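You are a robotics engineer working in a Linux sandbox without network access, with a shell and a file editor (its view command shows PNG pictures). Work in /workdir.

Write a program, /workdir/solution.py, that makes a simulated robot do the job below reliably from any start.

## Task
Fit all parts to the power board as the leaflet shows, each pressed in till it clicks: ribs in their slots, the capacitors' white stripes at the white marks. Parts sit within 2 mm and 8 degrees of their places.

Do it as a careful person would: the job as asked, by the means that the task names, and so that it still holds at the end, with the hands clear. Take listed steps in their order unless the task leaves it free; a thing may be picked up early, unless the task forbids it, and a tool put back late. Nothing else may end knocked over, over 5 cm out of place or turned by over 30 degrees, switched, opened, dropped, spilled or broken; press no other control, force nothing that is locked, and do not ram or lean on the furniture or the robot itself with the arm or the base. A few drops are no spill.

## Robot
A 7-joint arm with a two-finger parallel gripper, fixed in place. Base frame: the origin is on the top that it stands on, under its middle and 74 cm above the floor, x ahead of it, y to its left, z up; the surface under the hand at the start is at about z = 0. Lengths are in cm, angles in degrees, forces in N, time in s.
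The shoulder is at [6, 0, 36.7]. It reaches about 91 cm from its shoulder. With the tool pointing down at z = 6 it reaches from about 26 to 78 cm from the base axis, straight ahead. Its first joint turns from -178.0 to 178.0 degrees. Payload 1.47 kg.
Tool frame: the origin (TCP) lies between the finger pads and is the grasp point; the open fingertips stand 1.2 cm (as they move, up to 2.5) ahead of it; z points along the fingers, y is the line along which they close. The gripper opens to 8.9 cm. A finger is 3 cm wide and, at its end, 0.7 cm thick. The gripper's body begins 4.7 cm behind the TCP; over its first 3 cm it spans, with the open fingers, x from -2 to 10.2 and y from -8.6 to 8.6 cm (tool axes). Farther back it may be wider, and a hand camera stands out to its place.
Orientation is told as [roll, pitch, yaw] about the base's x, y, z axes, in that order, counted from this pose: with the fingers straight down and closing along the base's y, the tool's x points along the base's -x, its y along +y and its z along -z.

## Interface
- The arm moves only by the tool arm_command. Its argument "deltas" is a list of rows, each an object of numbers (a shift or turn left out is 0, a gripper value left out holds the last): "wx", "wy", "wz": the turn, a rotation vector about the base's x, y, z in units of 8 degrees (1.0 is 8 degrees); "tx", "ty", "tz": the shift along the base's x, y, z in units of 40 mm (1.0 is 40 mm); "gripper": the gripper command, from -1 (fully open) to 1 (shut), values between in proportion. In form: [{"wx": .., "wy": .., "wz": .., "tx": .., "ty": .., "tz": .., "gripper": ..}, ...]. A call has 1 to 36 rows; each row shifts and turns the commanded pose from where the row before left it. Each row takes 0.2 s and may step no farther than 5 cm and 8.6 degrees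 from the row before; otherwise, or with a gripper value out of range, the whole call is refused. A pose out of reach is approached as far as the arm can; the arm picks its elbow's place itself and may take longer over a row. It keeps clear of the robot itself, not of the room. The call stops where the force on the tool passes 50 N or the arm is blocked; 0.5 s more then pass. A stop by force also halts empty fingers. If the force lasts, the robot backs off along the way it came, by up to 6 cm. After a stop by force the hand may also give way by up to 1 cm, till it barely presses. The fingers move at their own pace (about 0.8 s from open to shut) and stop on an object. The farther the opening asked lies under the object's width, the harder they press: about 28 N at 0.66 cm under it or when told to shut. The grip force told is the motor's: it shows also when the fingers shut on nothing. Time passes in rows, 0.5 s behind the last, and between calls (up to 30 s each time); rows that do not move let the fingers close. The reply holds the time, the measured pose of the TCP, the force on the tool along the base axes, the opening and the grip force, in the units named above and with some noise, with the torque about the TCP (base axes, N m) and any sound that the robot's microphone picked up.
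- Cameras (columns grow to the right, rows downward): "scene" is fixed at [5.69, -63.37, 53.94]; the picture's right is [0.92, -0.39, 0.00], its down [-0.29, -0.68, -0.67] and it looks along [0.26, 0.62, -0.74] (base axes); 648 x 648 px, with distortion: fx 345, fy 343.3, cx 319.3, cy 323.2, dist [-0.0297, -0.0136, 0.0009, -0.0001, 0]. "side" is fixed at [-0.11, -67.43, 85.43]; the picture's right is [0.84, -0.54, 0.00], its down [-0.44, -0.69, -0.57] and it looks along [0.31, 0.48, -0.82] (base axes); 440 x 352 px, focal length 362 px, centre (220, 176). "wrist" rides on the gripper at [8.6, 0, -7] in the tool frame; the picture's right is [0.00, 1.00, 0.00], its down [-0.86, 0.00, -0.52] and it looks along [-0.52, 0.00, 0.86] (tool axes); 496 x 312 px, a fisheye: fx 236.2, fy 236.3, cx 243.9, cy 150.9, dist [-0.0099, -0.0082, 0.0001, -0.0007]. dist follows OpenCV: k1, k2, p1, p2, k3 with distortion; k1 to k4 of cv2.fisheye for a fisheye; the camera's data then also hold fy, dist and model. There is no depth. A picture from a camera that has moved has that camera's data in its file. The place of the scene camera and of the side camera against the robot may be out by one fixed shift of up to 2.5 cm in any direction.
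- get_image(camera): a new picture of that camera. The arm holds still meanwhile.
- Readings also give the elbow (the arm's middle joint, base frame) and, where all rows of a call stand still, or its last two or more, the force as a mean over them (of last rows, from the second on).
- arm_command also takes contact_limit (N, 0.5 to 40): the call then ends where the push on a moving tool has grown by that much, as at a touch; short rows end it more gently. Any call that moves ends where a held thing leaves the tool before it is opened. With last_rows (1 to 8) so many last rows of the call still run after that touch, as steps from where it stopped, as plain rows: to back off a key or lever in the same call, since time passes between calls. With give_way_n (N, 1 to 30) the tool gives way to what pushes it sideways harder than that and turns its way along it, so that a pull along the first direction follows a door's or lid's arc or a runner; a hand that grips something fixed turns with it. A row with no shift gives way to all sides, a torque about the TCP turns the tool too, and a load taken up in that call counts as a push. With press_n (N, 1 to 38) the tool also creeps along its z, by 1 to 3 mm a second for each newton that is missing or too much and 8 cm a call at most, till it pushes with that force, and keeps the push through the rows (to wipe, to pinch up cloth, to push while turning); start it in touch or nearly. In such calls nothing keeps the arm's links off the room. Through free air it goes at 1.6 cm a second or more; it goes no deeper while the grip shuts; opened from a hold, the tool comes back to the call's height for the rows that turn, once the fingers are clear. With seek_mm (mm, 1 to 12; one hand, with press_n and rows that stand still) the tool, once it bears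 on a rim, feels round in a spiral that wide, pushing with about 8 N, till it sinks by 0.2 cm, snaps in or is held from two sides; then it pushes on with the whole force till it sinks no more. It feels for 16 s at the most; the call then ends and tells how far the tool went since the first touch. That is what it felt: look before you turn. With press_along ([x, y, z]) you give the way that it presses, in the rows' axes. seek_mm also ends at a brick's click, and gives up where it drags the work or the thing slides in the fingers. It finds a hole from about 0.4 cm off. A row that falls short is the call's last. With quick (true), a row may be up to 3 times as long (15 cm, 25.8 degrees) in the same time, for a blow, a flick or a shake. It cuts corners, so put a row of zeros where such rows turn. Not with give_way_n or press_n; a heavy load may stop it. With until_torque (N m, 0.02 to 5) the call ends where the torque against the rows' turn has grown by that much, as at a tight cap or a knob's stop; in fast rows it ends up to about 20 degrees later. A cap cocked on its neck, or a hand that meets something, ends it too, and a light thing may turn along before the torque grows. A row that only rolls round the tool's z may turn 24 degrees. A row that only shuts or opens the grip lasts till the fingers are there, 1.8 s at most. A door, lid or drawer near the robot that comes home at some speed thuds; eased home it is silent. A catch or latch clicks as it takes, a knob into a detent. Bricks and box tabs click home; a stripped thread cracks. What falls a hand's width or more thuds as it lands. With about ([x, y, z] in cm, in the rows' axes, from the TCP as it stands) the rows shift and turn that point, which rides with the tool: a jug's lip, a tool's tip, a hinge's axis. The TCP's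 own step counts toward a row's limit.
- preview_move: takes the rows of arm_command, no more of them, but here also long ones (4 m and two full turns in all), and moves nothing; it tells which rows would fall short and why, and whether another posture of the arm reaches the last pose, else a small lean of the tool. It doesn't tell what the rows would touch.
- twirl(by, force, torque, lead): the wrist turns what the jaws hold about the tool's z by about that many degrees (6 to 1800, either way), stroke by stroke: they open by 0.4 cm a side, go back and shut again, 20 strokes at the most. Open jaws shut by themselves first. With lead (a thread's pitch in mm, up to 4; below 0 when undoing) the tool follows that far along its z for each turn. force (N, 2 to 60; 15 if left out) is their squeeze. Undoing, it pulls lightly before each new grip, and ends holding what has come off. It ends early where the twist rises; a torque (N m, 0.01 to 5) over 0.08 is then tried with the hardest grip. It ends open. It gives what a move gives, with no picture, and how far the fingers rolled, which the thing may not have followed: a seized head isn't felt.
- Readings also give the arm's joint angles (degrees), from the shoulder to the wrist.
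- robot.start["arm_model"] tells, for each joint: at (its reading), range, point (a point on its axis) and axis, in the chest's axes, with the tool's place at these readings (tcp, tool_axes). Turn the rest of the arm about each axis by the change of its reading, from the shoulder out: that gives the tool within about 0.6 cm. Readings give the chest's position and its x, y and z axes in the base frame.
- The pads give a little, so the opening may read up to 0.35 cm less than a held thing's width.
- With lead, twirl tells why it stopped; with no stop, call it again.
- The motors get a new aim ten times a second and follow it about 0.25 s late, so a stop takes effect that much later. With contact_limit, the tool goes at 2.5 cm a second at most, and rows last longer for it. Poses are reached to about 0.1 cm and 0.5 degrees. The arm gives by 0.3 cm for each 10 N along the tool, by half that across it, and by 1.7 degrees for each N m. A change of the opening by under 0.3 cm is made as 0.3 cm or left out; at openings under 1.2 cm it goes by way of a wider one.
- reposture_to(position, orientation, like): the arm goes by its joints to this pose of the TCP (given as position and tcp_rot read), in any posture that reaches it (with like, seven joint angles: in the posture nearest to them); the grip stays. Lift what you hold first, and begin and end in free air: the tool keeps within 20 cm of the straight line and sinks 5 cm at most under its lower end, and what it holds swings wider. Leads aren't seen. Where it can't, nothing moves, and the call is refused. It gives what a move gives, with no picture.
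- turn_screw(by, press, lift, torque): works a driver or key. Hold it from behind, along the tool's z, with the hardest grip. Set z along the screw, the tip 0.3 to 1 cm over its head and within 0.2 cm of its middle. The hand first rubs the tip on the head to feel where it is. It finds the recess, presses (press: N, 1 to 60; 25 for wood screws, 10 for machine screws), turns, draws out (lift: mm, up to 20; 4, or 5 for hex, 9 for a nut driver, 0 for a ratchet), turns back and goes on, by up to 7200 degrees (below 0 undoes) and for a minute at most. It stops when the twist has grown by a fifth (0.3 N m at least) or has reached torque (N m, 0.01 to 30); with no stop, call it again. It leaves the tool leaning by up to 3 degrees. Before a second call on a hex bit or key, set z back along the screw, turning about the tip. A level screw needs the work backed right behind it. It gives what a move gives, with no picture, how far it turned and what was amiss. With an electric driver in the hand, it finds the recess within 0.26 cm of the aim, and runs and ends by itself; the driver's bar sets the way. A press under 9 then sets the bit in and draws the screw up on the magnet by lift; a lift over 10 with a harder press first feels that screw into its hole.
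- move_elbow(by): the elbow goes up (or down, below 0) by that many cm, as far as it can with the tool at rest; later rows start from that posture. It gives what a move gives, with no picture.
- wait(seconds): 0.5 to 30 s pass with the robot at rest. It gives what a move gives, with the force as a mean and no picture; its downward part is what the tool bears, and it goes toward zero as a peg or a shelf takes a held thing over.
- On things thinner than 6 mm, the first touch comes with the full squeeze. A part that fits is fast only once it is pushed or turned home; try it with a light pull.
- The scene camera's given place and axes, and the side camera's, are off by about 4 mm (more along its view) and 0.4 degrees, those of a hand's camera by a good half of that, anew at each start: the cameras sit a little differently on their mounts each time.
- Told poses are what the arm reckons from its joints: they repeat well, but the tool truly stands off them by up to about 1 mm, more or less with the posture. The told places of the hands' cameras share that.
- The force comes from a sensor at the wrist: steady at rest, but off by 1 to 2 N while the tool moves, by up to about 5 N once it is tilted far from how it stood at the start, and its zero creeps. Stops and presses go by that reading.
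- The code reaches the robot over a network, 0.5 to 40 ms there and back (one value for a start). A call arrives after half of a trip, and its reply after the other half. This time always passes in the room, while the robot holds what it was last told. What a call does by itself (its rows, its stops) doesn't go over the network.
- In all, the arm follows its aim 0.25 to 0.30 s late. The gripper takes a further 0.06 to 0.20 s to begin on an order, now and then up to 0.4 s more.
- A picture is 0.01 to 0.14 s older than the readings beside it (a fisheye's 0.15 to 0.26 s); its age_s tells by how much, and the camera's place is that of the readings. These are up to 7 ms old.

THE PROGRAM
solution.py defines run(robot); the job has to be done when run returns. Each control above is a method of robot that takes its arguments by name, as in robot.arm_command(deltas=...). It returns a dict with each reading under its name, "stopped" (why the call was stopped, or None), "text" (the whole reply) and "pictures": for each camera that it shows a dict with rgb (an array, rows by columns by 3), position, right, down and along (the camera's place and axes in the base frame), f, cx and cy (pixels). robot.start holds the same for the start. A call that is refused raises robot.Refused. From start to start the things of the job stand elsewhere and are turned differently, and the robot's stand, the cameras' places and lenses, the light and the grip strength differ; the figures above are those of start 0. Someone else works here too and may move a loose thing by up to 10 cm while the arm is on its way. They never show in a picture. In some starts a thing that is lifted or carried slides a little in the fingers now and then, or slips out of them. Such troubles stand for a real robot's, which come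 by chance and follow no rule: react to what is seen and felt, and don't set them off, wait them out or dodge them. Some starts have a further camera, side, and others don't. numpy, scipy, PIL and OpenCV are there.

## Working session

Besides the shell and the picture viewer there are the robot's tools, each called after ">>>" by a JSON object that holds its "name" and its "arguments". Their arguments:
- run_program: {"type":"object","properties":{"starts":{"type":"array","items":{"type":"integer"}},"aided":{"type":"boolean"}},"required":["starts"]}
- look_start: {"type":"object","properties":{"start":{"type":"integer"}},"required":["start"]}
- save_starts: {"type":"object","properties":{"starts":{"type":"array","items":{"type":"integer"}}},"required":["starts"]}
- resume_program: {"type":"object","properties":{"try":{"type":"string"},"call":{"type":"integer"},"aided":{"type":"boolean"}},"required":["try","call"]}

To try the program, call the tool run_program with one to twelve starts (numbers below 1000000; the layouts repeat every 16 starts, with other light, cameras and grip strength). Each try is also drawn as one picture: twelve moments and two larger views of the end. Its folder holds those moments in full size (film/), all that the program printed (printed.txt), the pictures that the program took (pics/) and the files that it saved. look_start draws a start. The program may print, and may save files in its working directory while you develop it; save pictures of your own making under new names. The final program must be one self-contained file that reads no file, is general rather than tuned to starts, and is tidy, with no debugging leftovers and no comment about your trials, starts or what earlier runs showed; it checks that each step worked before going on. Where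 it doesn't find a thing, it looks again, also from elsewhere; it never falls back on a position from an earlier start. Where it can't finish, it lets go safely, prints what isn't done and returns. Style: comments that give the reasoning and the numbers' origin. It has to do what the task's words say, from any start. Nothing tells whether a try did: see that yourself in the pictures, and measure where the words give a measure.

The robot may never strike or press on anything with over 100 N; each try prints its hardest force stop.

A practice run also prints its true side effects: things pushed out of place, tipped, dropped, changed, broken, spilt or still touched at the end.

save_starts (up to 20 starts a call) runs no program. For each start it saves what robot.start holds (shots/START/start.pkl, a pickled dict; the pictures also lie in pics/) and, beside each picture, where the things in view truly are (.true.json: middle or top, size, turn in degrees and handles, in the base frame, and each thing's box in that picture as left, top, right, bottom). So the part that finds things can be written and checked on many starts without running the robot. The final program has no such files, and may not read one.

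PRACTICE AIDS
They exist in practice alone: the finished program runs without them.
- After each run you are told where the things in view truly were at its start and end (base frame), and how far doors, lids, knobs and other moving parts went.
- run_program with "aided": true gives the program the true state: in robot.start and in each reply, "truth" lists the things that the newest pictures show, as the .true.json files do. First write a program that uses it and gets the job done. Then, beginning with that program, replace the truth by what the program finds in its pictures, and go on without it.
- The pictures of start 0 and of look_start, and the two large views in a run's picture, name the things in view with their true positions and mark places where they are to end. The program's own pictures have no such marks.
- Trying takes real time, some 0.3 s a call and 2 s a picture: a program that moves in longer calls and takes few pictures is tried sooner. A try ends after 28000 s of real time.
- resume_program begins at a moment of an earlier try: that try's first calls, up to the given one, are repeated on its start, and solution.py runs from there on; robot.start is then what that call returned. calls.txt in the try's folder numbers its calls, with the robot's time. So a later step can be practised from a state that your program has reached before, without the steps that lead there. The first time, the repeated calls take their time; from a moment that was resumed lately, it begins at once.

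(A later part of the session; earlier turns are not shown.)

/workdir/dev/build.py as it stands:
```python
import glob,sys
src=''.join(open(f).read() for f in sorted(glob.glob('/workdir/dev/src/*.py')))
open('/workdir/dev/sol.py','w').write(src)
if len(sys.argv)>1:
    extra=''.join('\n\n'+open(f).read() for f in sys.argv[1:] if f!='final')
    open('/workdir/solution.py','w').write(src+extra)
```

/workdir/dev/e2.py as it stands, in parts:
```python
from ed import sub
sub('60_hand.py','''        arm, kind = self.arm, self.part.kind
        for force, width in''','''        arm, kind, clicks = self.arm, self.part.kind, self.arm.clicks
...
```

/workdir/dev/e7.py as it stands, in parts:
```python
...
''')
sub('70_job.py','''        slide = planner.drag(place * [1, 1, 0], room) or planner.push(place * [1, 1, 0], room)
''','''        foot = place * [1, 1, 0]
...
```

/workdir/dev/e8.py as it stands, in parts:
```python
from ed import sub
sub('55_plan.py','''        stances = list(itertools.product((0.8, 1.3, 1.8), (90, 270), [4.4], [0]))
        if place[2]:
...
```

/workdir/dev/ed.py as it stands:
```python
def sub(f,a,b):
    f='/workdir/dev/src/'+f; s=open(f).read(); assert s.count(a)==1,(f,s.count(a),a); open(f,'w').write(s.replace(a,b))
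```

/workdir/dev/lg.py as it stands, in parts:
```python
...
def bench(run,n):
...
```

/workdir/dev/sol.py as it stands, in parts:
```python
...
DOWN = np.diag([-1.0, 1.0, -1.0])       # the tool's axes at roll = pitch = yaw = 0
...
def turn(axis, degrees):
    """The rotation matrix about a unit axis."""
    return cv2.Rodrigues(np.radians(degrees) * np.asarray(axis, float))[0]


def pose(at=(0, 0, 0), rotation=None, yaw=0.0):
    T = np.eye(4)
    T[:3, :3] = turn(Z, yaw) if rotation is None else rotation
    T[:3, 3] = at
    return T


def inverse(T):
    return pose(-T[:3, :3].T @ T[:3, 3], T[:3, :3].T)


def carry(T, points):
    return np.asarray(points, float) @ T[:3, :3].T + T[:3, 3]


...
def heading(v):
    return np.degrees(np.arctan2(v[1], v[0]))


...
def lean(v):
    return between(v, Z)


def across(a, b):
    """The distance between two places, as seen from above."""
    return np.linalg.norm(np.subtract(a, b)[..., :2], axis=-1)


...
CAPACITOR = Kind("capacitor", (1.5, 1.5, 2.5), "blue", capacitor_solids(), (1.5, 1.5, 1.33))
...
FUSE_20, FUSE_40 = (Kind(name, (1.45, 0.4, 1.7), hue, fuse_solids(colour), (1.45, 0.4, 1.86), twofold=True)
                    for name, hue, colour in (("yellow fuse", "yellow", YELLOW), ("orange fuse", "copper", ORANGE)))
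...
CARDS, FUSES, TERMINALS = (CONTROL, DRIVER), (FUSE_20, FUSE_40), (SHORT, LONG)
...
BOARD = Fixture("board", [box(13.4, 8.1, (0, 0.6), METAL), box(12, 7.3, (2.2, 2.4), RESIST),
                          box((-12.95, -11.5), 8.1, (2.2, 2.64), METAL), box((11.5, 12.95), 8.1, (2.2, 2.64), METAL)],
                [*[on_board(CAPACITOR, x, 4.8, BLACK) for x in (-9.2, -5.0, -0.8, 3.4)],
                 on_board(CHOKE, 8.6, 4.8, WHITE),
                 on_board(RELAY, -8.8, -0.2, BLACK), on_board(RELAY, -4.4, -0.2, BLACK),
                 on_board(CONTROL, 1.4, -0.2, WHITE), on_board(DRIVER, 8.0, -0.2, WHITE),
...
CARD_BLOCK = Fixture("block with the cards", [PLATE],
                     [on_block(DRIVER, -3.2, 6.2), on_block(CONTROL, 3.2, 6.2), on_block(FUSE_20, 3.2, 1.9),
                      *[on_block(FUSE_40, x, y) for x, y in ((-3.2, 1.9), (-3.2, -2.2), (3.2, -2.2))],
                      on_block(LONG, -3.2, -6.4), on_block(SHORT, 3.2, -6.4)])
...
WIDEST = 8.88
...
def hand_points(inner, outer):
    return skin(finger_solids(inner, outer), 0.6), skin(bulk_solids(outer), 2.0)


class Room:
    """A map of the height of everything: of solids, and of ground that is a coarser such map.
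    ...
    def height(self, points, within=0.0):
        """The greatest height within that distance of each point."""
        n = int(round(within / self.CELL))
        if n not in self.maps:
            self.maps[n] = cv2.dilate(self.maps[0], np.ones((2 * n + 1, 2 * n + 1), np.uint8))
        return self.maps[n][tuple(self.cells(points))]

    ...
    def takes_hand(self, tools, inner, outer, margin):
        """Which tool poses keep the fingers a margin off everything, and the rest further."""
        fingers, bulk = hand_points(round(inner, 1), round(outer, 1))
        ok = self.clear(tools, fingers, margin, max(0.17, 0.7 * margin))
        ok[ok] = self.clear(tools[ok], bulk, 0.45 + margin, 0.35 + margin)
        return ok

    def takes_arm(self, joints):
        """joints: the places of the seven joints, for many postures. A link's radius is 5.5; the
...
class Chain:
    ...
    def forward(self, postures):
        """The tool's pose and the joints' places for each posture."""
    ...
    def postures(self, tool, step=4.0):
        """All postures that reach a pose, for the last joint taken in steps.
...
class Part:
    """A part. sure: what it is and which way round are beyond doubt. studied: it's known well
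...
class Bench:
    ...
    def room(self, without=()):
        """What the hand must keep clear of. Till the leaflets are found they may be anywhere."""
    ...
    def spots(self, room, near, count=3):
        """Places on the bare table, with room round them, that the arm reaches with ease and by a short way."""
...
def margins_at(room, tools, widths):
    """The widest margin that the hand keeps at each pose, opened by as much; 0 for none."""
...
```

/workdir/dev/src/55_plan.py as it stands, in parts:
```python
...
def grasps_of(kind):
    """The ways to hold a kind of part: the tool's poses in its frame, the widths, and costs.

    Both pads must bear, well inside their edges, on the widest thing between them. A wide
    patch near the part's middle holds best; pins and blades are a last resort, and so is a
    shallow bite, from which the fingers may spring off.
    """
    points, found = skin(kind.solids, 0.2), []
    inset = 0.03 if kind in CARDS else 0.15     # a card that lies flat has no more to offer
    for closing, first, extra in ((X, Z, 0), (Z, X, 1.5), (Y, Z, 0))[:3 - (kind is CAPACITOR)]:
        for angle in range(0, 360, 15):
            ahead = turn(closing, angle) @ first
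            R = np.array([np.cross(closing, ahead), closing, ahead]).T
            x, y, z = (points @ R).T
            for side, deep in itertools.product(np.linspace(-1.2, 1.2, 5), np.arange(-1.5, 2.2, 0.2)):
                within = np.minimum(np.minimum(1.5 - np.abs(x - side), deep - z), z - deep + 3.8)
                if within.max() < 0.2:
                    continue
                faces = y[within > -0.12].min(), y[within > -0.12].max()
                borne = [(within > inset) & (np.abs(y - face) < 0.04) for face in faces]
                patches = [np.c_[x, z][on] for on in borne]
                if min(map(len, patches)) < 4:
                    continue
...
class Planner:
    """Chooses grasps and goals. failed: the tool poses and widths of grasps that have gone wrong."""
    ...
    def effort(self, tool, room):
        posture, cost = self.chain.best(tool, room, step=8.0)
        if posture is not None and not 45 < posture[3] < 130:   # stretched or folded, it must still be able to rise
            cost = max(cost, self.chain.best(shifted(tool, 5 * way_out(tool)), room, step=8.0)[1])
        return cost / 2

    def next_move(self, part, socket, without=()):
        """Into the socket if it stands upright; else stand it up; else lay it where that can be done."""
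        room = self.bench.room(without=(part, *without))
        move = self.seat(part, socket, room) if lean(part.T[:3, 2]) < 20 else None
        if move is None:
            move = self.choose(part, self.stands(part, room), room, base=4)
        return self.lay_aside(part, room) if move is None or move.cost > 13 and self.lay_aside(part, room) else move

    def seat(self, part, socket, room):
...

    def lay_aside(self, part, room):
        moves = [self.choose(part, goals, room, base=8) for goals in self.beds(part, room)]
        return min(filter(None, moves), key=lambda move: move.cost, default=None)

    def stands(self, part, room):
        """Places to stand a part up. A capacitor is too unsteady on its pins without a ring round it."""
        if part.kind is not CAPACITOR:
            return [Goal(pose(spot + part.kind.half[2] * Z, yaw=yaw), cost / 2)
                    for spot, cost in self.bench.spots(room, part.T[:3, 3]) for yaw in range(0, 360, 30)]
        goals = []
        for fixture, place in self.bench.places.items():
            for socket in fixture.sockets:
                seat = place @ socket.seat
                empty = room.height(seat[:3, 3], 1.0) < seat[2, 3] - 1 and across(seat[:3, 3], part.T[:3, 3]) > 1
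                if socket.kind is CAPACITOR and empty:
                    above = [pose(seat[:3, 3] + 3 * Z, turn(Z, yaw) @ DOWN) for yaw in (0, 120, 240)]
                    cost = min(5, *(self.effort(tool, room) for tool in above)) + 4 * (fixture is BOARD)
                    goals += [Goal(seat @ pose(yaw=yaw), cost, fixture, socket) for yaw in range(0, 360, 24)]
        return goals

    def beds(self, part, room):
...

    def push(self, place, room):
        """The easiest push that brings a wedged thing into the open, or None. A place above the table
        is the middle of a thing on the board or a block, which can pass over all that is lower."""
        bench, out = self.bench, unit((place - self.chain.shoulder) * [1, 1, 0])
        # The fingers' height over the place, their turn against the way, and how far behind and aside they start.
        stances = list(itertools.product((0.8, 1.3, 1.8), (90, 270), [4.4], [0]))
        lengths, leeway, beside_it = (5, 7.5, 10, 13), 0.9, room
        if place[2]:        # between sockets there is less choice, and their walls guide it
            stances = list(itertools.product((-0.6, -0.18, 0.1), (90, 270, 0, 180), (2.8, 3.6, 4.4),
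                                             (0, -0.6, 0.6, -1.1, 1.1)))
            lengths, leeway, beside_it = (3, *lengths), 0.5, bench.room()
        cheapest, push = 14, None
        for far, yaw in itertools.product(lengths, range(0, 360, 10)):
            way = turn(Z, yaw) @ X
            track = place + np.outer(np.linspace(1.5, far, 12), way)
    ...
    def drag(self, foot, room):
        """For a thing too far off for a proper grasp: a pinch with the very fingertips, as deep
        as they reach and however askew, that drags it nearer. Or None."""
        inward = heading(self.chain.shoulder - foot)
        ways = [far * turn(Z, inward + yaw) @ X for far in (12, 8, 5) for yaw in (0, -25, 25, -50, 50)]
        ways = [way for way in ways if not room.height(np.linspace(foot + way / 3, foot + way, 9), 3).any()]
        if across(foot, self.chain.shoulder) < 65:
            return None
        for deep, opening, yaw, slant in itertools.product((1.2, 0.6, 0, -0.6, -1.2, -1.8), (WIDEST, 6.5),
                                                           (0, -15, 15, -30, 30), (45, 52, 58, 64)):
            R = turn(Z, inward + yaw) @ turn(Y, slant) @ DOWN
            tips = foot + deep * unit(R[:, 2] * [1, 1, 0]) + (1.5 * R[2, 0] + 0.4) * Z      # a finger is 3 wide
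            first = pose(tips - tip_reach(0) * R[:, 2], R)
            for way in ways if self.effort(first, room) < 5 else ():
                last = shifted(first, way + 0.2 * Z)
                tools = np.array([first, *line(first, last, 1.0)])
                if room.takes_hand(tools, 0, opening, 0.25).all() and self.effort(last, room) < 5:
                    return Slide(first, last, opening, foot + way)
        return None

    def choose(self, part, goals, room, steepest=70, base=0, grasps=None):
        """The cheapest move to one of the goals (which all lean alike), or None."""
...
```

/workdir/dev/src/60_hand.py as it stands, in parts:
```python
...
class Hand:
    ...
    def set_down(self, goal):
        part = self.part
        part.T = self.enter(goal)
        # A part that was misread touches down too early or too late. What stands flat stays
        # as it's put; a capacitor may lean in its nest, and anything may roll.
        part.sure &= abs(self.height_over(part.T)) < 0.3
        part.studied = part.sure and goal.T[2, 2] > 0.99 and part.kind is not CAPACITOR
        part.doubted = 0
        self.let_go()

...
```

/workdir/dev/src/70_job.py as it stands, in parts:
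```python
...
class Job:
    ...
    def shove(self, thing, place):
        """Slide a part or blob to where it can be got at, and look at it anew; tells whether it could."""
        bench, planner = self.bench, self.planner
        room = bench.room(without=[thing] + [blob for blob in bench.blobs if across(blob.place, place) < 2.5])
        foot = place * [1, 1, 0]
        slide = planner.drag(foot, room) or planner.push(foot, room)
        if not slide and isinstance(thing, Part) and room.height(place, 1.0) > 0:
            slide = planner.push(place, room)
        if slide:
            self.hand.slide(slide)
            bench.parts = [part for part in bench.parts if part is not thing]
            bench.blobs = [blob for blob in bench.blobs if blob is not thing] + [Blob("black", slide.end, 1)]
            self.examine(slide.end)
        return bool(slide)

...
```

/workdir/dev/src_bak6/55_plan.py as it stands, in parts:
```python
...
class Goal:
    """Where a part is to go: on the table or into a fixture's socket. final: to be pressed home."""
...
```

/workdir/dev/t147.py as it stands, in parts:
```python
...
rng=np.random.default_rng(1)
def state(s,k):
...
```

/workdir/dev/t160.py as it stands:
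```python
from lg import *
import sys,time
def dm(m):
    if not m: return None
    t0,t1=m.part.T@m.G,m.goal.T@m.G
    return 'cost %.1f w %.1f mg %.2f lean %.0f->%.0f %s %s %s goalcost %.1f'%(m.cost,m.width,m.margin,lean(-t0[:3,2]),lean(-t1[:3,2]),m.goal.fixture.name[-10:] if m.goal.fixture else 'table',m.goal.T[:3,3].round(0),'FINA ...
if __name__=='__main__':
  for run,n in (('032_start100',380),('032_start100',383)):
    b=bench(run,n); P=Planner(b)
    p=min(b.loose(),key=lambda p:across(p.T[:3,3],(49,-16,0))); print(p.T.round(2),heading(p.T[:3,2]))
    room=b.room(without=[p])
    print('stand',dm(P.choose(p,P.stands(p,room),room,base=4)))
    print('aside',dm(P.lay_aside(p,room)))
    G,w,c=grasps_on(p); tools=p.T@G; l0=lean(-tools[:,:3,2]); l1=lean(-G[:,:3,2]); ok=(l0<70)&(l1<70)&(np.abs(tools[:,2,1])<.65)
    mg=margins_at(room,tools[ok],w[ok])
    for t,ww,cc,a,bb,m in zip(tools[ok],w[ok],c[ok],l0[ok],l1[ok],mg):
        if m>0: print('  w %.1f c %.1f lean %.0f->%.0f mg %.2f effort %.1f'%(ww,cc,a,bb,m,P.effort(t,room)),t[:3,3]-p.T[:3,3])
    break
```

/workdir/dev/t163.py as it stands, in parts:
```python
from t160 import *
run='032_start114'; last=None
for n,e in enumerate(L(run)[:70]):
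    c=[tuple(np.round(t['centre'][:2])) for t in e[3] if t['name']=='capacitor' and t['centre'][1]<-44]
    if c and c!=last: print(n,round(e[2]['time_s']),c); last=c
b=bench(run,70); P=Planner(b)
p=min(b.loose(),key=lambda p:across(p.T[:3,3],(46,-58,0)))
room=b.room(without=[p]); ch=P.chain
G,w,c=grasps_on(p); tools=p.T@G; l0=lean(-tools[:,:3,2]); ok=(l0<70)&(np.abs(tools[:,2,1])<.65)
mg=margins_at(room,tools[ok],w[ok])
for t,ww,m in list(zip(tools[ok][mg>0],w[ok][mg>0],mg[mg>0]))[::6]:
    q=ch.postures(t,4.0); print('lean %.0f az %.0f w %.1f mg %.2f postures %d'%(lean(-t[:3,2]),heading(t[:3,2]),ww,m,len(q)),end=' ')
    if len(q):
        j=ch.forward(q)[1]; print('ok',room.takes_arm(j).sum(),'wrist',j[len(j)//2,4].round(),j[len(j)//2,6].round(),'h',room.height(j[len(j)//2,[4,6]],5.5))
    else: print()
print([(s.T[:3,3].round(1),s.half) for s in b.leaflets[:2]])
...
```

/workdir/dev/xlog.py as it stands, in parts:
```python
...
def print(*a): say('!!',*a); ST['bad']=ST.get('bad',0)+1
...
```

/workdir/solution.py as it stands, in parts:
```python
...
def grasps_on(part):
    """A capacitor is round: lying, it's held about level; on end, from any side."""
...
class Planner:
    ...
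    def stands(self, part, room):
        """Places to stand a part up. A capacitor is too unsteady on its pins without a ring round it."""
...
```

```bash
cd /workdir/dev; cat > e33.py <<'E'
from ed import sub
F='55_plan.py'
sub(F,"""    inset = 0.03 if kind in CARDS else 0.15     # a card that lies flat has no more to offer
""","""    inset = 0.03 if kind in CARDS else 0.15     # a card that lies flat has no more to offer
    sides = np.linspace(-1.2, 1.2, 13 if kind in FUSES else 5)      # a flat fuse leaves little choice
""")
sub(F,"itertools.product(np.linspace(-1.2, 1.2, 5), np.arange(-1.5, 2.2, 0.2))","itertools.product(sides, np.arange(-1.5, 2.2, 0.2))")
sub(F,'''        """Places to stand a part up. A capacitor is too unsteady on its pins without a ring round it."""
        if part.kind is not CAPACITOR:
            return [Goal(pose(spot + part.kind.half[2] * Z, yaw=yaw), cost / 2)
                    for spot, cost in self.bench.spots(room, part.T[:3, 3]) for yaw in range(0, 360, 30)]
        goals = []
        for fixture, place in self.bench.places.items():
            for socket in fixture.sockets:
                seat = place @ socket.seat
                empty = room.height(seat[:3, 3], 1.0) < seat[2, 3] - 1 and across(seat[:3, 3], part.T[:3, 3]) > 1
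                if socket.kind is CAPACITOR and empty:
                    above = [pose(seat[:3, 3] + 3 * Z, turn(Z, yaw) @ DOWN) for yaw in (0, 120, 240)]
                    cost = min(5, *(self.effort(tool, room) for tool in above)) + 4 * (fixture is BOARD)
                    goals += [Goal(seat @ pose(yaw=yaw), cost, fixture, socket) for yaw in range(0, 360, 24)]
        return goals
''','''        """Places to stand a part up. Capacitors and fuses are too unsteady without a nest round them."""
        kind, goals = part.kind, []
        if kind not in (CAPACITOR, *FUSES):
            return [Goal(pose(spot + kind.half[2] * Z, yaw=yaw), cost / 2)
                    for spot, cost in self.bench.spots(room, part.T[:3, 3]) for yaw in range(0, 360, 30)]
        for fixture, place in self.bench.places.items():
            for socket in fixture.sockets:
                seat, rim = place @ socket.seat, socket.floor[2, 3] + kind.depth
                empty = room.height(seat[:3, 3], 1.0) < rim + 0.15 and across(seat[:3, 3], part.T[:3, 3]) > 1
                if socket.kind is kind and empty:
                    above = [pose(seat[:3, 3] + 3 * Z, turn(Z, yaw) @ DOWN) for yaw in (0, 120, 240)]
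                    cost = min(5, *(self.effort(tool, room) for tool in above)) + 4 * (fixture is BOARD)
                    goals += [Goal(seat @ pose(yaw=yaw), cost, fixture, socket)
                              for yaw in range(0, 360, 24 if kind is CAPACITOR else 180)]
        return goals
''')
E
python3 e33.py; python3 build.py; cat > t167.py <<'E'
# flat fuse: lay aside, then stand up in a nest
from t147 import *
from t160 import dm
t0=time.time(); print(len(grasps_of(FUSE_40)[0]),'%.1fs'%(time.time()-t0))
for s in map(int,sys.argv[1:]):
  for k in (9,10,12):
    b,p=state(s,k); P=Planner(b); so=BOARD.sockets[k]; room=b.room(without=[p])
    spot=b.spots(room,p.T[:3,3])[0][0]; p.T=pose(spot+.4*Z,turn(Z,rng.uniform(0,360))@turn(X,90)); o=[]
    for i in range(4):
        t0=time.time(); m=P.next_move(p,so); o.append('%s %.0fs'%(dm(m),time.time()-t0))
        if not m or m.goal.T[2,2]>.9: break
        p.T=m.goal.T
    print(s,k,' || '.join(o),flush=True)
E
python3 t167.py 0 1 3 5 12 13 | cut -c1-330
```

```text
26308 2.9s
0 9 cost 10.5 w 2.9 mg 0.40 lean 0->0 table [  7. -46.   0.] lying yaw 180 goalcost 0.7 4s || cost 10.5 w 2.9 mg 0.40 lean 0->0 table [  7. -46.   0.] lying yaw 180 goalcost 0.7 1s || cost 10.5 w 2.9 mg 0.40 lean 0->0 table [  7. -46.   0.] lying yaw 180 goalcost 0.7 1s || cost 10.5 w 2.9 mg 0.40 lean 0->0 table [  7. -46.   0.]
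0 10 cost 10.4 w 2.9 mg 0.40 lean 0->0 table [  7. -46.   0.] lying yaw 180 goalcost 0.7 1s || cost 10.5 w 2.9 mg 0.40 lean 0->0 table [  7. -46.   0.] lying yaw 180 goalcost 0.7 1s || cost 10.5 w 2.9 mg 0.40 lean 0->0 table [  7. -46.   0.] lying yaw 180 goalcost 0.7 1s || cost 10.5 w 2.9 mg 0.40 lean 0->0 table [  7. -46.   0.
0 12 cost 10.4 w 2.9 mg 0.40 lean 0->0 table [  7. -46.   0.] lying yaw -0 goalcost 0.7 1s || cost 10.5 w 2.9 mg 0.40 lean 0->0 table [  7. -46.   0.] lying yaw -0 goalcost 0.7 1s || cost 10.5 w 2.9 mg 0.40 lean 0->0 table [  7. -46.   0.] lying yaw -0 goalcost 0.7 1s || cost 10.5 w 2.9 mg 0.40 lean 0->0 table [  7. -46.   0.] l
1 9 cost 11.6 w 2.9 mg 0.40 lean 0->0 table [-10. -38.   0.] lying yaw 135 goalcost 1.6 1s || cost 11.6 w 2.9 mg 0.40 lean 0->0 table [-10. -38.   0.] lying yaw 135 goalcost 1.6 1s || cost 11.6 w 2.9 mg 0.40 lean 0->0 table [-10. -38.   0.] lying yaw 135 goalcost 1.6 1s || cost 11.6 w 2.9 mg 0.40 lean 0->0 table [-10. -38.   0.]
1 10 cost 11.6 w 2.9 mg 0.40 lean 0->0 table [-10. -38.   0.] lying yaw 135 goalcost 1.6 1s || cost 11.6 w 2.9 mg 0.40 lean 0->0 table [-10. -38.   0.] lying yaw 135 goalcost 1.6 1s || cost 11.6 w 2.9 mg 0.40 lean 0->0 table [-10. -38.   0.] lying yaw 135 goalcost 1.6 1s || cost 11.6 w 2.9 mg 0.40 lean 0->0 table [-10. -38.   0.
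1 12 cost 11.1 w 2.9 mg 0.40 lean 0->0 table [-10. -38.   0.] lying yaw -0 goalcost 1.1 1s || cost 11.1 w 2.9 mg 0.40 lean 0->0 table [-10. -38.   0.] lying yaw -0 goalcost 1.1 1s || cost 11.1 w 2.9 mg 0.40 lean 0->0 table [-10. -38.   0.] lying yaw -0 goalcost 1.1 1s || cost 11.1 w 2.9 mg 0.40 lean 0->0 table [-10. -38.   0.] l
3 9 cost 10.5 w 2.9 mg 0.40 lean 0->0 table [12. 46.  0.] lying yaw -45 goalcost 0.7 1s || cost 10.5 w 2.9 mg 0.40 lean 0->0 table [12. 46.  0.] lying yaw -45 goalcost 0.7 1s || cost 10.5 w 2.9 mg 0.40 lean 0->0 table [12. 46.  0.] lying yaw -45 goalcost 0.7 1s || cost 10.5 w 2.9 mg 0.40 lean 0->0 table [12. 46.  0.] lying yaw -
3 10 cost 10.5 w 2.9 mg 0.40 lean 0->0 table [12. 46.  0.] lying yaw 45 goalcost 0.7 1s || cost 10.5 w 2.9 mg 0.40 lean 0->0 table [12. 46.  0.] lying yaw 45 goalcost 0.7 1s || cost 10.5 w 2.9 mg 0.40 lean 0->0 table [12. 46.  0.] lying yaw 45 goalcost 0.7 1s || cost 10.5 w 2.9 mg 0.40 lean 0->0 table [12. 46.  0.] lying yaw 45 
3 12 cost 10.5 w 2.9 mg 0.40 lean 0->0 table [ 2. 46.  0.] lying yaw -0 goalcost 0.7 1s || cost 10.5 w 2.9 mg 0.40 lean 0->0 table [12. 46.  0.] lying yaw -45 goalcost 0.7 1s || cost 10.5 w 2.9 mg 0.40 lean 0->0 table [12. 46.  0.] lying yaw -45 goalcost 0.7 0s || cost 10.5 w 2.9 mg 0.40 lean 0->0 table [12. 46.  0.] lying yaw -
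5 9 cost 10.5 w 2.9 mg 0.40 lean 0->0 table [34. 36.  0.] lying yaw -45 goalcost 0.7 1s || cost 10.5 w 2.9 mg 0.40 lean 0->0 table [34. 36.  0.] lying yaw -45 goalcost 0.7 1s || cost 10.5 w 2.9 mg 0.40 lean 0->0 table [34. 36.  0.] lying yaw -45 goalcost 0.7 1s || cost 10.5 w 2.9 mg 0.40 lean 0->0 table [34. 36.  0.] lying yaw -
5 10 cost 10.5 w 2.9 mg 0.40 lean 0->0 table [34. 36.  0.] lying yaw -45 goalcost 0.7 1s || cost 10.5 w 2.9 mg 0.40 lean 0->0 table [34. 36.  0.] lying yaw -45 goalcost 0.7 1s || cost 10.5 w 2.9 mg 0.40 lean 0->0 table [34. 36.  0.] lying yaw -45 goalcost 0.7 0s || cost 10.5 w 2.9 mg 0.40 lean 0->0 table [34. 36.  0.] lying yaw 
5 12 cost 10.5 w 2.9 mg 0.40 lean 0->0 table [34. 36.  0.] lying yaw -45 goalcost 0.7 0s || cost 10.5 w 2.9 mg 0.40 lean 0->0 table [34. 36.  0.] lying yaw -45 goalcost 0.7 1s || cost 10.5 w 2.9 mg 0.40 lean 0->0 table [34. 36.  0.] lying yaw -45 goalcost 0.7 1s || cost 10.5 w 2.9 mg 0.40 lean 0->0 table [34. 36.  0.] lying yaw 
12 9 cost 10.5 w 2.9 mg 0.40 lean 0->0 table [46. 17.  0.] lying yaw -45 goalcost 0.7 1s || cost 10.5 w 2.9 mg 0.40 lean 0->0 table [46. 17.  0.] lying yaw -45 goalcost 0.7 0s || cost 10.5 w 2.9 mg 0.40 lean 0->0 table [46. 17.  0.] lying yaw -45 goalcost 0.7 1s || cost 10.5 w 2.9 mg 0.40 lean 0->0 table [46. 17.  0.] lying yaw 
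12 10 cost 10.5 w 2.9 mg 0.40 lean 0->0 table [46. 17.  0.] lying yaw -90 goalcost 0.7 1s || cost 10.5 w 2.9 mg 0.40 lean 0->0 table [46. 17.  0.] lying yaw -90 goalcost 0.7 1s || cost 10.5 w 2.9 mg 0.40 lean 0->0 table [46. 17.  0.] lying yaw -90 goalcost 0.7 1s || cost 10.5 w 2.9 mg 0.40 lean 0->0 table [46. 17.  0.] lying yaw
12 12 cost 10.5 w 2.9 mg 0.40 lean 0->0 table [46. 17.  0.] lying yaw -45 goalcost 0.7 1s || cost 10.5 w 2.9 mg 0.40 lean 0->0 table [46. 17.  0.] lying yaw -45 goalcost 0.7 1s || cost 10.5 w 2.9 mg 0.40 lean 0->0 table [46. 17.  0.] lying yaw -45 goalcost 0.7 1s || cost 10.5 w 2.9 mg 0.40 lean 0->0 table [46. 17.  0.] lying yaw
13 9 cost 10.4 w 2.9 mg 0.40 lean 0->0 table [51. -8.  0.] lying yaw 45 goalcost 0.7 1s || cost 10.4 w 2.9 mg 0.40 lean 0->0 table [51. -8.  0.] lying yaw 45 goalcost 0.7 1s || cost 10.4 w 2.9 mg 0.40 lean 0->0 table [51. -8.  0.] lying yaw 45 goalcost 0.7 1s || cost 10.4 w 2.9 mg 0.40 lean 0->0 table [51. -8.  0.] lying yaw 45 
13 10 cost 10.4 w 2.9 mg 0.40 lean 0->0 table [51. -8.  0.] lying yaw 45 goalcost 0.7 1s || cost 10.4 w 2.9 mg 0.40 lean 0->0 table [51. -8.  0.] lying yaw 45 goalcost 0.7 1s || cost 10.4 w 2.9 mg 0.40 lean 0->0 table [51. -8.  0.] lying yaw 45 goalcost 0.7 1s || cost 10.4 w 2.9 mg 0.40 lean 0->0 table [51. -8.  0.] lying yaw 45
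13 12 cost 10.4 w 2.9 mg 0.40 lean 0->0 table [51. -8.  0.] lying yaw 45 goalcost 0.7 1s || cost 10.4 w 2.9 mg 0.40 lean 0->0 table [51. -8.  0.] lying yaw 45 goalcost 0.7 1s || cost 10.4 w 2.9 mg 0.40 lean 0->0 table [51. -8.  0.] lying yaw 45 goalcost 0.7 1s || cost 10.4 w 2.9 mg 0.40 lean 0->0 table [51. -8.  0.] lying yaw 45
```

```bash
cd /workdir/dev; cat > t168.py <<'E'
from lg import *
kind=FUSE_40
T=pose((0,0,kind.half[1]),turn(X,90)); table=Room([]); nest=Room(CARD_BLOCK.hull); S=CARD_BLOCK.sockets[4].seat
G,w,c=grasps_of(kind); tools=T@G; l0=lean(-tools[:,:3,2]); l1=lean(-G[:,:3,2]); ok=(l0<70)&(l1<80)&(np.abs(tools[:,2,1])<.65)
G,w,c,l0,l1=G[ok],w[ok],c[ok],l0[ok],l1[ok]
m0=margins_at(table,T@G,w); m1=np.maximum(margins_at(nest,S@G,w),margins_at(nest,S@pose(yaw=180)@G,w))
for i in np.flatnonzero(m0>0)[::2]:
    t=T@G[i]; pts=carry(t,hand_points(w[i],w[i]+.8)[0]); j=pts[:,2].argmin(); corner=carry(inverse(T),pts[j])
    print('w %.1f c %.1f lean %.0f->%.0f mg %.2f nest %.2f lowest %.2f corner z %.2f'%(w[i],c[i],l0[i],l1[i],m0[i],m1[i],pts[j,2],corner[2]))
E
python3 t168.py | sort | uniq | head -70
```

```text
w 2.9 c 1.8 lean 15->75 mg 0.25 nest 0.00 lowest 0.21 corner z 1.09
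w 2.9 c 1.9 lean 15->75 mg 0.25 nest 0.00 lowest 0.20 corner z 1.91
w 2.9 c 1.9 lean 15->75 mg 0.25 nest 0.00 lowest 0.26 corner z 0.90
w 2.9 c 2.0 lean 15->75 mg 0.25 nest 0.00 lowest 0.25 corner z 1.72
w 2.9 c 2.4 lean 15->75 mg 0.25 nest 0.00 lowest 0.18 corner z 0.46
w 2.9 c 2.5 lean 15->75 mg 0.40 nest 0.00 lowest 0.30 corner z 1.53
w 2.9 c 2.5 lean 15->75 mg 0.40 nest 0.00 lowest 0.32 corner z 0.70
w 2.9 c 2.9 lean 15->75 mg 0.25 nest 0.00 lowest 0.23 corner z 0.26
w 2.9 c 3.0 lean 30->60 mg 0.25 nest 0.00 lowest 0.18 corner z 1.38
w 2.9 c 3.1 lean 60->30 mg 0.25 nest 0.00 lowest 0.22 corner z 0.68
w 2.9 c 3.3 lean 15->75 mg 0.40 nest 0.00 lowest 0.35 corner z 1.33
w 2.9 c 3.4 lean 15->75 mg 0.40 nest 0.00 lowest 0.37 corner z 0.51
w 2.9 c 3.6 lean 15->75 mg 0.25 nest 0.00 lowest 0.19 corner z 2.74
w 2.9 c 3.7 lean 15->75 mg 0.25 nest 0.00 lowest 0.24 corner z 2.54
w 2.9 c 3.8 lean 15->75 mg 0.40 nest 0.00 lowest 0.29 corner z 2.35
w 2.9 c 3.8 lean 15->75 mg 0.40 nest 0.00 lowest 0.34 corner z 2.16
w 2.9 c 3.9 lean 15->75 mg 0.40 nest 0.00 lowest 0.39 corner z 1.96
w 2.9 c 3.9 lean 15->75 mg 0.40 nest 0.00 lowest 0.41 corner z 1.14
w 2.9 c 4.2 lean 15->75 mg 0.60 nest 0.00 lowest 0.42 corner z 0.32
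```

```bash
cd /workdir/dev; cat > e34.py <<'E'
from ed import sub
F='55_plan.py'
sub(F,"""    inset = 0.03 if kind in CARDS else 0.15     # a card that lies flat has no more to offer
    sides = np.linspace(-1.2, 1.2, 13 if kind in FUSES else 5)      # a flat fuse leaves little choice
""","""    inset = 0.03 if kind in CARDS + FUSES else 0.15         # lying flat, these have no more to offer
    sides = np.linspace(-1.2, 1.2, 13 if kind in FUSES else 5)
""")
E
python3 e34.py; python3 build.py; python3 t168.py | sort | uniq | grep -v "15->75"| head -70
```

```text
w 2.9 c 2.4 lean 30->60 mg 0.25 nest 0.00 lowest 0.18 corner z 1.38
w 2.9 c 2.4 lean 30->60 mg 0.25 nest 0.00 lowest 0.21 corner z 0.93
w 2.9 c 2.4 lean 60->30 mg 0.25 nest 0.00 lowest 0.19 corner z 0.24
w 2.9 c 2.5 lean 30->60 mg 0.25 nest 0.00 lowest 0.24 corner z 0.48
w 2.9 c 2.6 lean 60->30 mg 0.25 nest 0.00 lowest 0.22 corner z 0.68
w 2.9 c 2.9 lean 30->60 mg 0.25 nest 0.00 lowest 0.26 corner z 1.65
w 2.9 c 3.0 lean 60->30 mg 0.25 nest 0.40 lowest 0.24 corner z 1.13
w 2.9 c 3.2 lean 60->30 mg 0.10 nest 0.60 lowest 0.17 corner z 1.40
w 2.9 c 3.4 lean 45->45 mg 0.25 nest 0.00 lowest 0.26 corner z 0.57
w 2.9 c 3.4 lean 45->45 mg 0.25 nest 0.10 lowest 0.26 corner z 1.13
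w 2.9 c 3.5 lean 30->60 mg 0.40 nest 0.00 lowest 0.28 corner z 1.20
w 2.9 c 3.7 lean 45->45 mg 0.25 nest 0.60 lowest 0.26 corner z 1.70
w 2.9 c 3.8 lean 30->60 mg 0.40 nest 0.00 lowest 0.31 corner z 0.76
w 2.9 c 3.8 lean 30->60 mg 0.40 nest 0.00 lowest 0.34 corner z 0.31
w 2.9 c 4.3 lean 30->60 mg 0.40 nest 0.00 lowest 0.36 corner z 1.48
```

```bash
cd /workdir/dev; sed -i 's/S=CARD_BLOCK.sockets\[4\].seat/S=shifted(CARD_BLOCK.sockets[4].seat,float(sys.argv[1])*Z)/; 1a import sys' t168.py; for h in 0.4 0.6; do echo $h; python3 t168.py $h | sort | uniq | grep -v "15->75\|nest 0.00"; done
```

```text
0.4
w 2.9 c 2.6 lean 60->30 mg 0.25 nest 0.40 lowest 0.22 corner z 0.68
w 2.9 c 3.0 lean 60->30 mg 0.25 nest 0.60 lowest 0.24 corner z 1.13
w 2.9 c 3.2 lean 60->30 mg 0.10 nest 0.60 lowest 0.17 corner z 1.40
w 2.9 c 3.4 lean 45->45 mg 0.25 nest 0.40 lowest 0.26 corner z 1.13
w 2.9 c 3.7 lean 45->45 mg 0.25 nest 0.60 lowest 0.26 corner z 1.70
0.6
w 2.9 c 2.4 lean 60->30 mg 0.25 nest 0.25 lowest 0.19 corner z 0.24
w 2.9 c 2.6 lean 60->30 mg 0.25 nest 0.40 lowest 0.22 corner z 0.68
w 2.9 c 3.0 lean 60->30 mg 0.25 nest 0.60 lowest 0.24 corner z 1.13
w 2.9 c 3.2 lean 60->30 mg 0.10 nest 0.60 lowest 0.17 corner z 1.40
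w 2.9 c 3.4 lean 45->45 mg 0.25 nest 0.10 lowest 0.26 corner z 0.57
w 2.9 c 3.4 lean 45->45 mg 0.25 nest 0.60 lowest 0.26 corner z 1.13
w 2.9 c 3.7 lean 45->45 mg 0.25 nest 0.60 lowest 0.26 corner z 1.70
```

```bash
cd /workdir/dev; cat > e35.py <<'E'
from ed import sub
F='55_plan.py'
sub(F,'''        """Places to stand a part up. Capacitors and fuses are too unsteady without a nest round them."""
''','''        """Places to stand a part up. Capacitors and fuses are too unsteady without a nest round them.
        A fuse goes in with its blades only, which leaves more of it to the leaning fingers."""
''')
sub(F,'''                    goals += [Goal(seat @ pose(yaw=yaw), cost, fixture, socket)
''','''                    goals += [Goal(seat @ pose(0.4 * (kind in FUSES) * Z, yaw=yaw), cost, fixture, socket)
''')
sub(F,'''        return self.lay_aside(part, room) if move is None or move.cost > 13 and self.lay_aside(part, room) else move
''','''        aside = self.lay_aside(part, room) if move is None or move.cost > 13 else None
        # If it already lies as it would be laid, nothing is gained by that.
        if aside and across(aside.goal.T[:3, 3], part.T[:3, 3]) < 5 and aside.goal.T[:3, 2] @ part.T[:3, 2] > 0.95:
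            return move
        return aside or move
''')
sub('60_hand.py',"part.studied = part.sure and goal.T[2, 2] > 0.99 and part.kind is not CAPACITOR","part.studied = part.sure and goal.T[2, 2] > 0.99 and not goal.socket")
sub('60_hand.py',"""        # as it's put; a capacitor may lean in its nest, and anything may roll.""","""        # as it's put; in a nest it may lean, and on its side it may roll.""")
E
python3 e35.py; python3 build.py; (python3 t167.py 0 1 2 3 5 6 > /tmp/a.txt & python3 t167.py 8 9 10 11 12 13 > /tmp/b.txt; wait); cat /tmp/a.txt /tmp/b.txt | sed 's/w 2.9 //g; s/ goalcost//g; s/lean //g; s/cost //g' | cut -c1-220
```

```text
27718 2.8s
0 9 12.4 mg 0.25 60->30  the cards [ 23. -57.   3.] up 0.0 3s
0 10 10.4 mg 0.40 0->0 table [  7. -46.   0.] lying yaw 180 0.7 1s || 9.8 mg 0.25 60->30  the cards [ 26. -52.   3.] up 0.0 0s
0 12 10.7 mg 0.25 45->45  the cards [ 22. -50.   3.] up 0.0 0s
1 9 11.6 mg 0.40 0->0 table [-10. -38.   0.] lying yaw 135 1.6 1s || None 1s
1 10 11.6 mg 0.40 0->0 table [-10. -38.   0.] lying yaw 135 1.6 1s || None 1s
1 12 11.1 mg 0.40 0->0 table [-10. -38.   0.] lying yaw -0 1.1 1s || 11.0 mg 0.25 45->45  the cards [  7. -39.   3.] up 0.3 0s
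2 9 11.8 mg 0.40 0->0 table [ -5. -39.   0.] lying yaw 180 1.8 1s || 11.6 mg 0.25 60->30  the cards [  1. -26.   3.] up 1.7 0s
2 10 10.7 mg 0.40 0->0 table [52. -5.  0.] lying yaw -90 0.8 1s || 14.3 mg 0.25 60->30 board [ 40. -28.   4.] up 4.1 1s
2 12 12.3 mg 0.25 60->30  the cards [  8. -25.   3.] up 1.8 0s
3 9 10.5 mg 0.40 0->0 table [12. 46.  0.] lying yaw -45 0.7 1s || 12.5 mg 0.25 45->45  the cards [27. 14.  3.] up 1.9 0s
3 10 12.7 mg 0.25 60->30  the cards [27. 20.  3.] up 1.6 0s
3 12 10.5 mg 0.40 0->0 table [ 2. 46.  0.] lying yaw -0 0.7 1s || 11.5 mg 0.25 60->30  the cards [27. 20.  3.] up 1.6 0s
5 9 10.5 mg 0.40 0->0 table [34. 36.  0.] lying yaw -45 0.7 1s || 12.6 mg 0.25 60->30  the cards [ 26. -16.   3.] up 1.8 0s
5 10 10.5 mg 0.40 0->0 table [34. 36.  0.] lying yaw -45 0.7 1s || 14.1 mg 0.25 60->30 board [48. 16.  4.] up 4.1 1s
5 12 10.5 mg 0.40 0->0 table [34. 36.  0.] lying yaw -45 0.7 1s || 14.1 mg 0.25 60->30  the cards [ 30. -11.   3.] up 1.8 1s
6 9 11.2 mg 0.40 0->0 table [  8. -42.   0.] lying yaw 180 1.3 1s || 11.6 mg 0.25 60->30  the cards [  9. -26.   3.] up 1.7 0s
6 10 11.9 mg 0.40 0->0 table [ 46. -10.   0.] lying yaw 45 0.9 1s || 11.8 mg 0.25 60->30  the cards [ 14. -24.   3.] up 1.9 0s
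6 12 11.8 mg 0.25 60->30  the cards [ 14. -24.   3.] up 1.9 0s
27718 3.1s
8 9 12.0 mg 0.40 0->0 table [46. 22.  0.] lying yaw 90 2.0 4s || 12.5 mg 0.25 60->30  the cards [ 22. -17.   3.] up 2.2 0s
8 10 12.9 mg 0.25 45->45  the cards [ 27. -12.   3.] up 2.1 0s
8 12 12.6 mg 0.25 45->45  the cards [ 27. -12.   3.] up 2.1 0s
9 9 10.5 mg 0.40 0->0 table [ 1. 46.  0.] lying yaw -0 0.8 1s || 11.5 mg 0.25 60->30  the cards [33.  5.  3.] up 1.7 0s
9 10 10.5 mg 0.40 0->0 table [11. 46.  0.] lying yaw 45 0.8 1s || 14.3 mg 0.25 60->30 board [28. 40.  4.] up 4.1 1s
9 12 12.4 mg 0.25 45->45  the cards [30. 12.  3.] up 1.7 0s
10 9 11.3 mg 0.40 0->0 table [32. 29.  0.] lying yaw -45 1.0 1s || 11.3 mg 0.40 0->0 table [32. 29.  0.] lying yaw -0 1.1 1s || 15.3 mg 0.25 60->30  the cards [26. -8.  3.] up 5.0 1s
10 10 12.8 mg 0.25 45->45  the cards [30. -3.  3.] up 2.0 0s
10 12 12.6 mg 0.25 45->45  the cards [30. -3.  3.] up 2.0 0s
11 9 11.2 mg 0.40 0->0 table [ 18. -40.   0.] lying yaw -135 1.3 1s || 12.9 mg 0.25 45->45  the cards [ 13. -22.   3.] up 2.3 0s
11 10 11.7 mg 0.25 60->30  the cards [ 19. -24.   3.] up 1.7 0s
11 12 11.2 mg 0.40 0->0 table [ 18. -40.   0.] lying yaw 180 1.2 1s || 11.7 mg 0.25 60->30  the cards [ 19. -24.   3.] up 1.7 0s
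12 9 10.5 mg 0.40 0->0 table [46. 17.  0.] lying yaw -45 0.7 1s || 12.5 mg 0.10 60->30  the cards [65. 28.  3.] up 0.0 0s
12 10 11.7 mg 0.25 60->30  the cards [59. 28.  3.] up 0.0 0s
12 12 10.9 mg 0.25 45->45  the cards [59. 24.  3.] up 0.0 0s
13 9 11.3 mg 0.25 60->30  the cards [  5. -32.   3.] up 1.6 0s
13 10 10.4 mg 0.40 0->0 table [51. -8.  0.] lying yaw 45 0.7 1s || 14.1 mg 0.25 60->30 board [ 45. -23.   4.] up 4.1 1s
13 12 11.5 mg 0.25 60->30  the cards [  4. -28.   3.] up 1.7 0s
```

```bash
cd /workdir/dev; cmp ../solution.py ../final_029.py && echo "solution = final_029"
cat > t169.py <<'E'
from t147 import *
from t160 import dm
s=int(sys.argv[1])
for k in (9,10):
    b,p=state(s,k); P=Planner(b); so=BOARD.sockets[k]; room=b.room(without=[p])
    spot=b.spots(room,p.T[:3,3])[0][0]; p.T=pose(spot+.4*Z,turn(Z,30)@turn(X,90)); p.T=P.lay_aside(p,room).goal.T
    G,w,c=grasps_on(p); tools=p.T@G; l0=lean(-tools[:,:3,2]); l1=lean(-G[:,:3,2]); ok=(l0<70)&(l1<70)&(np.abs(tools[:,2,1])<.65)
    G,w,l1=G[ok],w[ok],l1[ok]; m0=margins_at(room,p.T@G,w); G,w,l1=G[m0>0],w[m0>0],l1[m0>0]
    print(k,'pick effort',sorted({(round(l),round(P.effort(p.T@g,room),1)) for g,l in zip(G,l1)}))
    for g in P.stands(p,room):
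        m1=margins_at(room,g.T@G,w)
        print('  ',g.fixture.name[-5:],g.T[:2,3].round(),'cost %.1f'%g.cost,sorted({(round(l),round(P.effort(g.T@x,room),1)) for x,l in zip(G[m1>0],l1[m1>0])}))
E
python3 t169.py 1 | sed 's/np.float64//g'
```

```text
solution = final_029
9 pick effort [(30, (inf)), (45, (0.9)), (45, (1.0)), (60, (0.4)), (60, (0.6))]
   board [ 26. -18.] cost 5.8 []
   board [ 26. -18.] cost 5.8 []
   cards [  8. -46.] cost 0.1 []
   cards [  8. -46.] cost 0.1 [(30, (0.3))]
10 pick effort [(30, (inf)), (45, (0.9)), (45, (1.0)), (60, (0.4)), (60, (0.6))]
   board [ 29. -15.] cost 5.8 []
   board [ 29. -15.] cost 5.8 []
   board [ 27. -13.] cost 6.1 []
   board [ 27. -13.] cost 6.1 []
   board [ 24. -16.] cost 6.3 []
   board [ 24. -16.] cost 6.3 []
   cards [ 10. -40.] cost 0.2 []
   cards [ 10. -40.] cost 0.2 [(30, (0.5))]
```

```bash
cd /workdir/dev; cat > t170.py <<'E'
from t147 import *
b,p=state(1,9); P=Planner(b); room=b.room(without=[p]); ch=P.chain
spot=b.spots(room,p.T[:3,3])[0][0]; p.T=pose(spot+.4*Z,turn(Z,30)@turn(X,90)); g=P.lay_aside(p,room).goal; T=g.T
print(T[:3,3],heading(T[:3,2]),g.cost,[(s.round(),round(c,1)) for s,c in b.spots(room,p.T[:3,3])])
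for l,h,back in ((58,1.7,0),(60,1.7,0),(60,2.4,0),(60,2.4,2.5),(60,2.4,3.5)):
  for flip in (0,180):
    t=pose(T[:3,3]+h*Z+back*T[:3,2],turn(Z,heading(T[:3,2]))@turn(Y,l)@DOWN@turn(Z,flip)); q=ch.postures(t,8.)
    print(l,h,back,flip,'%.1f'%P.effort(t,room),len(q),room.takes_arm(ch.forward(q)[1]).sum() if len(q) else 0,room.takes_hand(t[None],2.9,3.7,.25))
for s,c in b.spots(room,p.T[:3,3],5):
    print(s.round(),[round(float(min(P.effort(pose(s+2.8*Z+2.5*turn(Z,y)@X,turn(Z,y)@turn(Y,60)@DOWN@turn(Z,f)),room) for f in (0,))),1) for y in range(0,360,45)])
E
python3 t170.py | sed 's/np.float64//g'
```

```text
[ -9.5 -38.5   0.4] 135.0 1.5829504117776763 [(array([-10., -38.,   0.]), (1.4)), (array([-12., -28.,   0.]), (2.1)), (array([ -2., -26.,   0.]), (2.6))]
58 1.7 0 0 0.9 8 4 [False]
58 1.7 0 180 0.4 6 4 [False]
60 1.7 0 0 1.6 6 3 [False]
60 1.7 0 180 0.4 6 4 [False]
60 2.4 0 0 1.6 6 3 [ True]
60 2.4 0 180 0.4 6 4 [False]
60 2.4 2.5 0 inf 4 0 [ True]
60 2.4 2.5 180 inf 6 0 [False]
60 2.4 3.5 0 inf 4 0 [ True]
60 2.4 3.5 180 inf 6 0 [False]
[-10. -38.   0.] [inf, 2.4, inf, inf, inf, inf, inf, inf]
[-12. -28.   0.] [1.2, inf, inf, inf, inf, inf, inf, inf]
[ -2. -26.   0.] [inf, inf, inf, inf, 0.6, 0.5, 0.5, inf]
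[  0. -51.   0.] [inf, inf, 1.2, 1.0, inf, inf, inf, inf]
[  6. -31.   0.] [inf, inf, inf, inf, 0.7, inf, inf, inf]
```

```bash
cd /workdir/dev; cat > e36.py <<'E'
from ed import sub
F='55_plan.py'
sub(F,'''        if move is None:
            move = self.choose(part, self.stands(part, room), room, base=4)
''','''        move = move or self.stand_up(part, room)
''')
sub(F,'''    def lay_aside(self, part, room):
        moves = [self.choose(part, goals, room, base=8) for goals in self.beds(part, room)]
        return min(filter(None, moves), key=lambda move: move.cost, default=None)
''','''    def stand_up(self, part, room):
        return self.choose(part, self.stands(part, room), room, base=4)

    def lay_aside(self, part, room):
        """The cheapest move to a bed; of the first few, one from which the part can then be stood up."""
        beds, tried = list(self.beds(part, room)), []
        for _ in range(6):
            moves = (self.choose(part, goals, room, base=8) for goals in beds)
            move = min(filter(None, moves), key=lambda move: move.cost, default=None)
            if move is None:
                break
            if self.stand_up(Part(part.kind, move.goal.T, True), room):
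                return move
            tried.append(move)
            beds = [[goal for goal in goals if goal is not move.goal] for goals in beds]
        return tried[0] if tried else None
''')
# pushes no higher than the thing; a drag as the last resort for near things too
sub(F,'''    def push(self, place, room):
        """The easiest push that brings a wedged thing into the open, or None. A place above the table
        is the middle of a thing on the board or a block, which can pass over all that is lower."""
''','''    def push(self, place, room, top=3.0):
        """The easiest push that brings a wedged thing, so high, into the open, or None. A place above the
        table is the middle of a thing on the board or a block, which can pass over all that is lower."""
''')
sub(F,'''        stances = list(itertools.product((0.8, 1.3, 1.8), (90, 270), [4.4], [0]))
''','''        heights = [height for height in (0.8, 1.3, 1.8) if height < top - 0.35] or [0.3]
        stances = list(itertools.product(heights, (90, 270), [4.4], [0]))
''')
sub(F,'''        """For a thing too far off for a proper grasp: a pinch with the very fingertips, as deep
        as they reach and however askew, that drags it nearer. Or None."""
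''','''        """For a thing too far off or too hemmed in for a proper grasp: a pinch with the very
        fingertips, as deep as they reach and however askew, that drags it nearer. Or None."""
''')
sub(F,'''        if across(foot, self.chain.shoulder) < 65:
            return None
        for deep, opening, yaw, slant in itertools.product((1.2, 0.6, 0, -0.6, -1.2, -1.8), (WIDEST, 6.5),
                                                           (0, -15, 15, -30, 30), (45, 52, 58, 64)):
''','''        yaws = sorted(range(-75, 76, 15), key=abs)
        for deep, opening, yaw, slant in itertools.product((1.2, 0.6, 0, -0.6, -1.2, -1.8), (WIDEST, 6.5), yaws,
                                                           (45, 52, 58, 64)):
''')
sub('70_job.py','''        foot = place * [1, 1, 0]
        slide = planner.drag(foot, room) or planner.push(foot, room)
        if not slide and isinstance(thing, Part) and room.height(place, 1.0) > 0:
            slide = planner.push(place, room)
''','''        foot, far = place * [1, 1, 0], across(place, self.arm.chain.shoulder) > 65
        top = carry(thing.T, thing.kind.points)[:, 2].max() if isinstance(thing, Part) else 2 * place[2]
        slide = far and planner.drag(foot, room) or planner.push(foot, room, top)
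        if not slide:
            slide = planner.push(place, room) if room.height(place, 1.0) > 0 else planner.drag(foot, room)
''')
E
python3 e36.py; python3 build.py; python3 t167.py 1 | sed 's/w 2.9 //g; s/ goalcost//g; s/lean //g; s/cost //g' | cut -c1-220; sed -i 's/^print(.drag.*/t0=time.time(); sl=P.drag(p.T[:3,3]*[1,1,0],room); print(sl and (sl.first.round(2),sl.last[:3,3],sl.opening),time.time()-t0)/' t163.py; python3 t163.py | tail -5
```

```text
27718 3.0s
1 9 12.3 mg 0.40 0->0 table [-12. -28.   0.] lying yaw -45 1.4 4s || 12.6 mg 0.25 60->30  the cards [  8. -46.   3.] up 0.1 0s
1 10 12.3 mg 0.40 0->0 table [-12. -28.   0.] lying yaw -45 1.4 1s || 14.8 mg 0.10 60->30  the cards [ 10. -40.   3.] up 0.2 1s
1 12 11.1 mg 0.40 0->0 table [-10. -38.   0.] lying yaw -0 1.1 1s || 11.0 mg 0.25 45->45  the cards [  7. -39.   3.] up 0.3 0s
[{'name': 'power board leaflet', 'centre': [20.8, -53.9, 13.3], 'size': [42.0, 19.3, 26.5], 'yaw': 172.0, 'tilt': 0, 'foot_top_z': [0.0, 26.5]}]
(array([[ -0.4 ,  -0.76,  -0.51,  47.93],
       [ -0.47,   0.65,  -0.6 , -55.23],
       [  0.79,   0.  ,  -0.62,   3.08],
       [  0.  ,   0.  ,   0.  ,   1.  ]]), array([ 50.106, -47.526,   3.278]), 6.5) 0.953465461730957
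```

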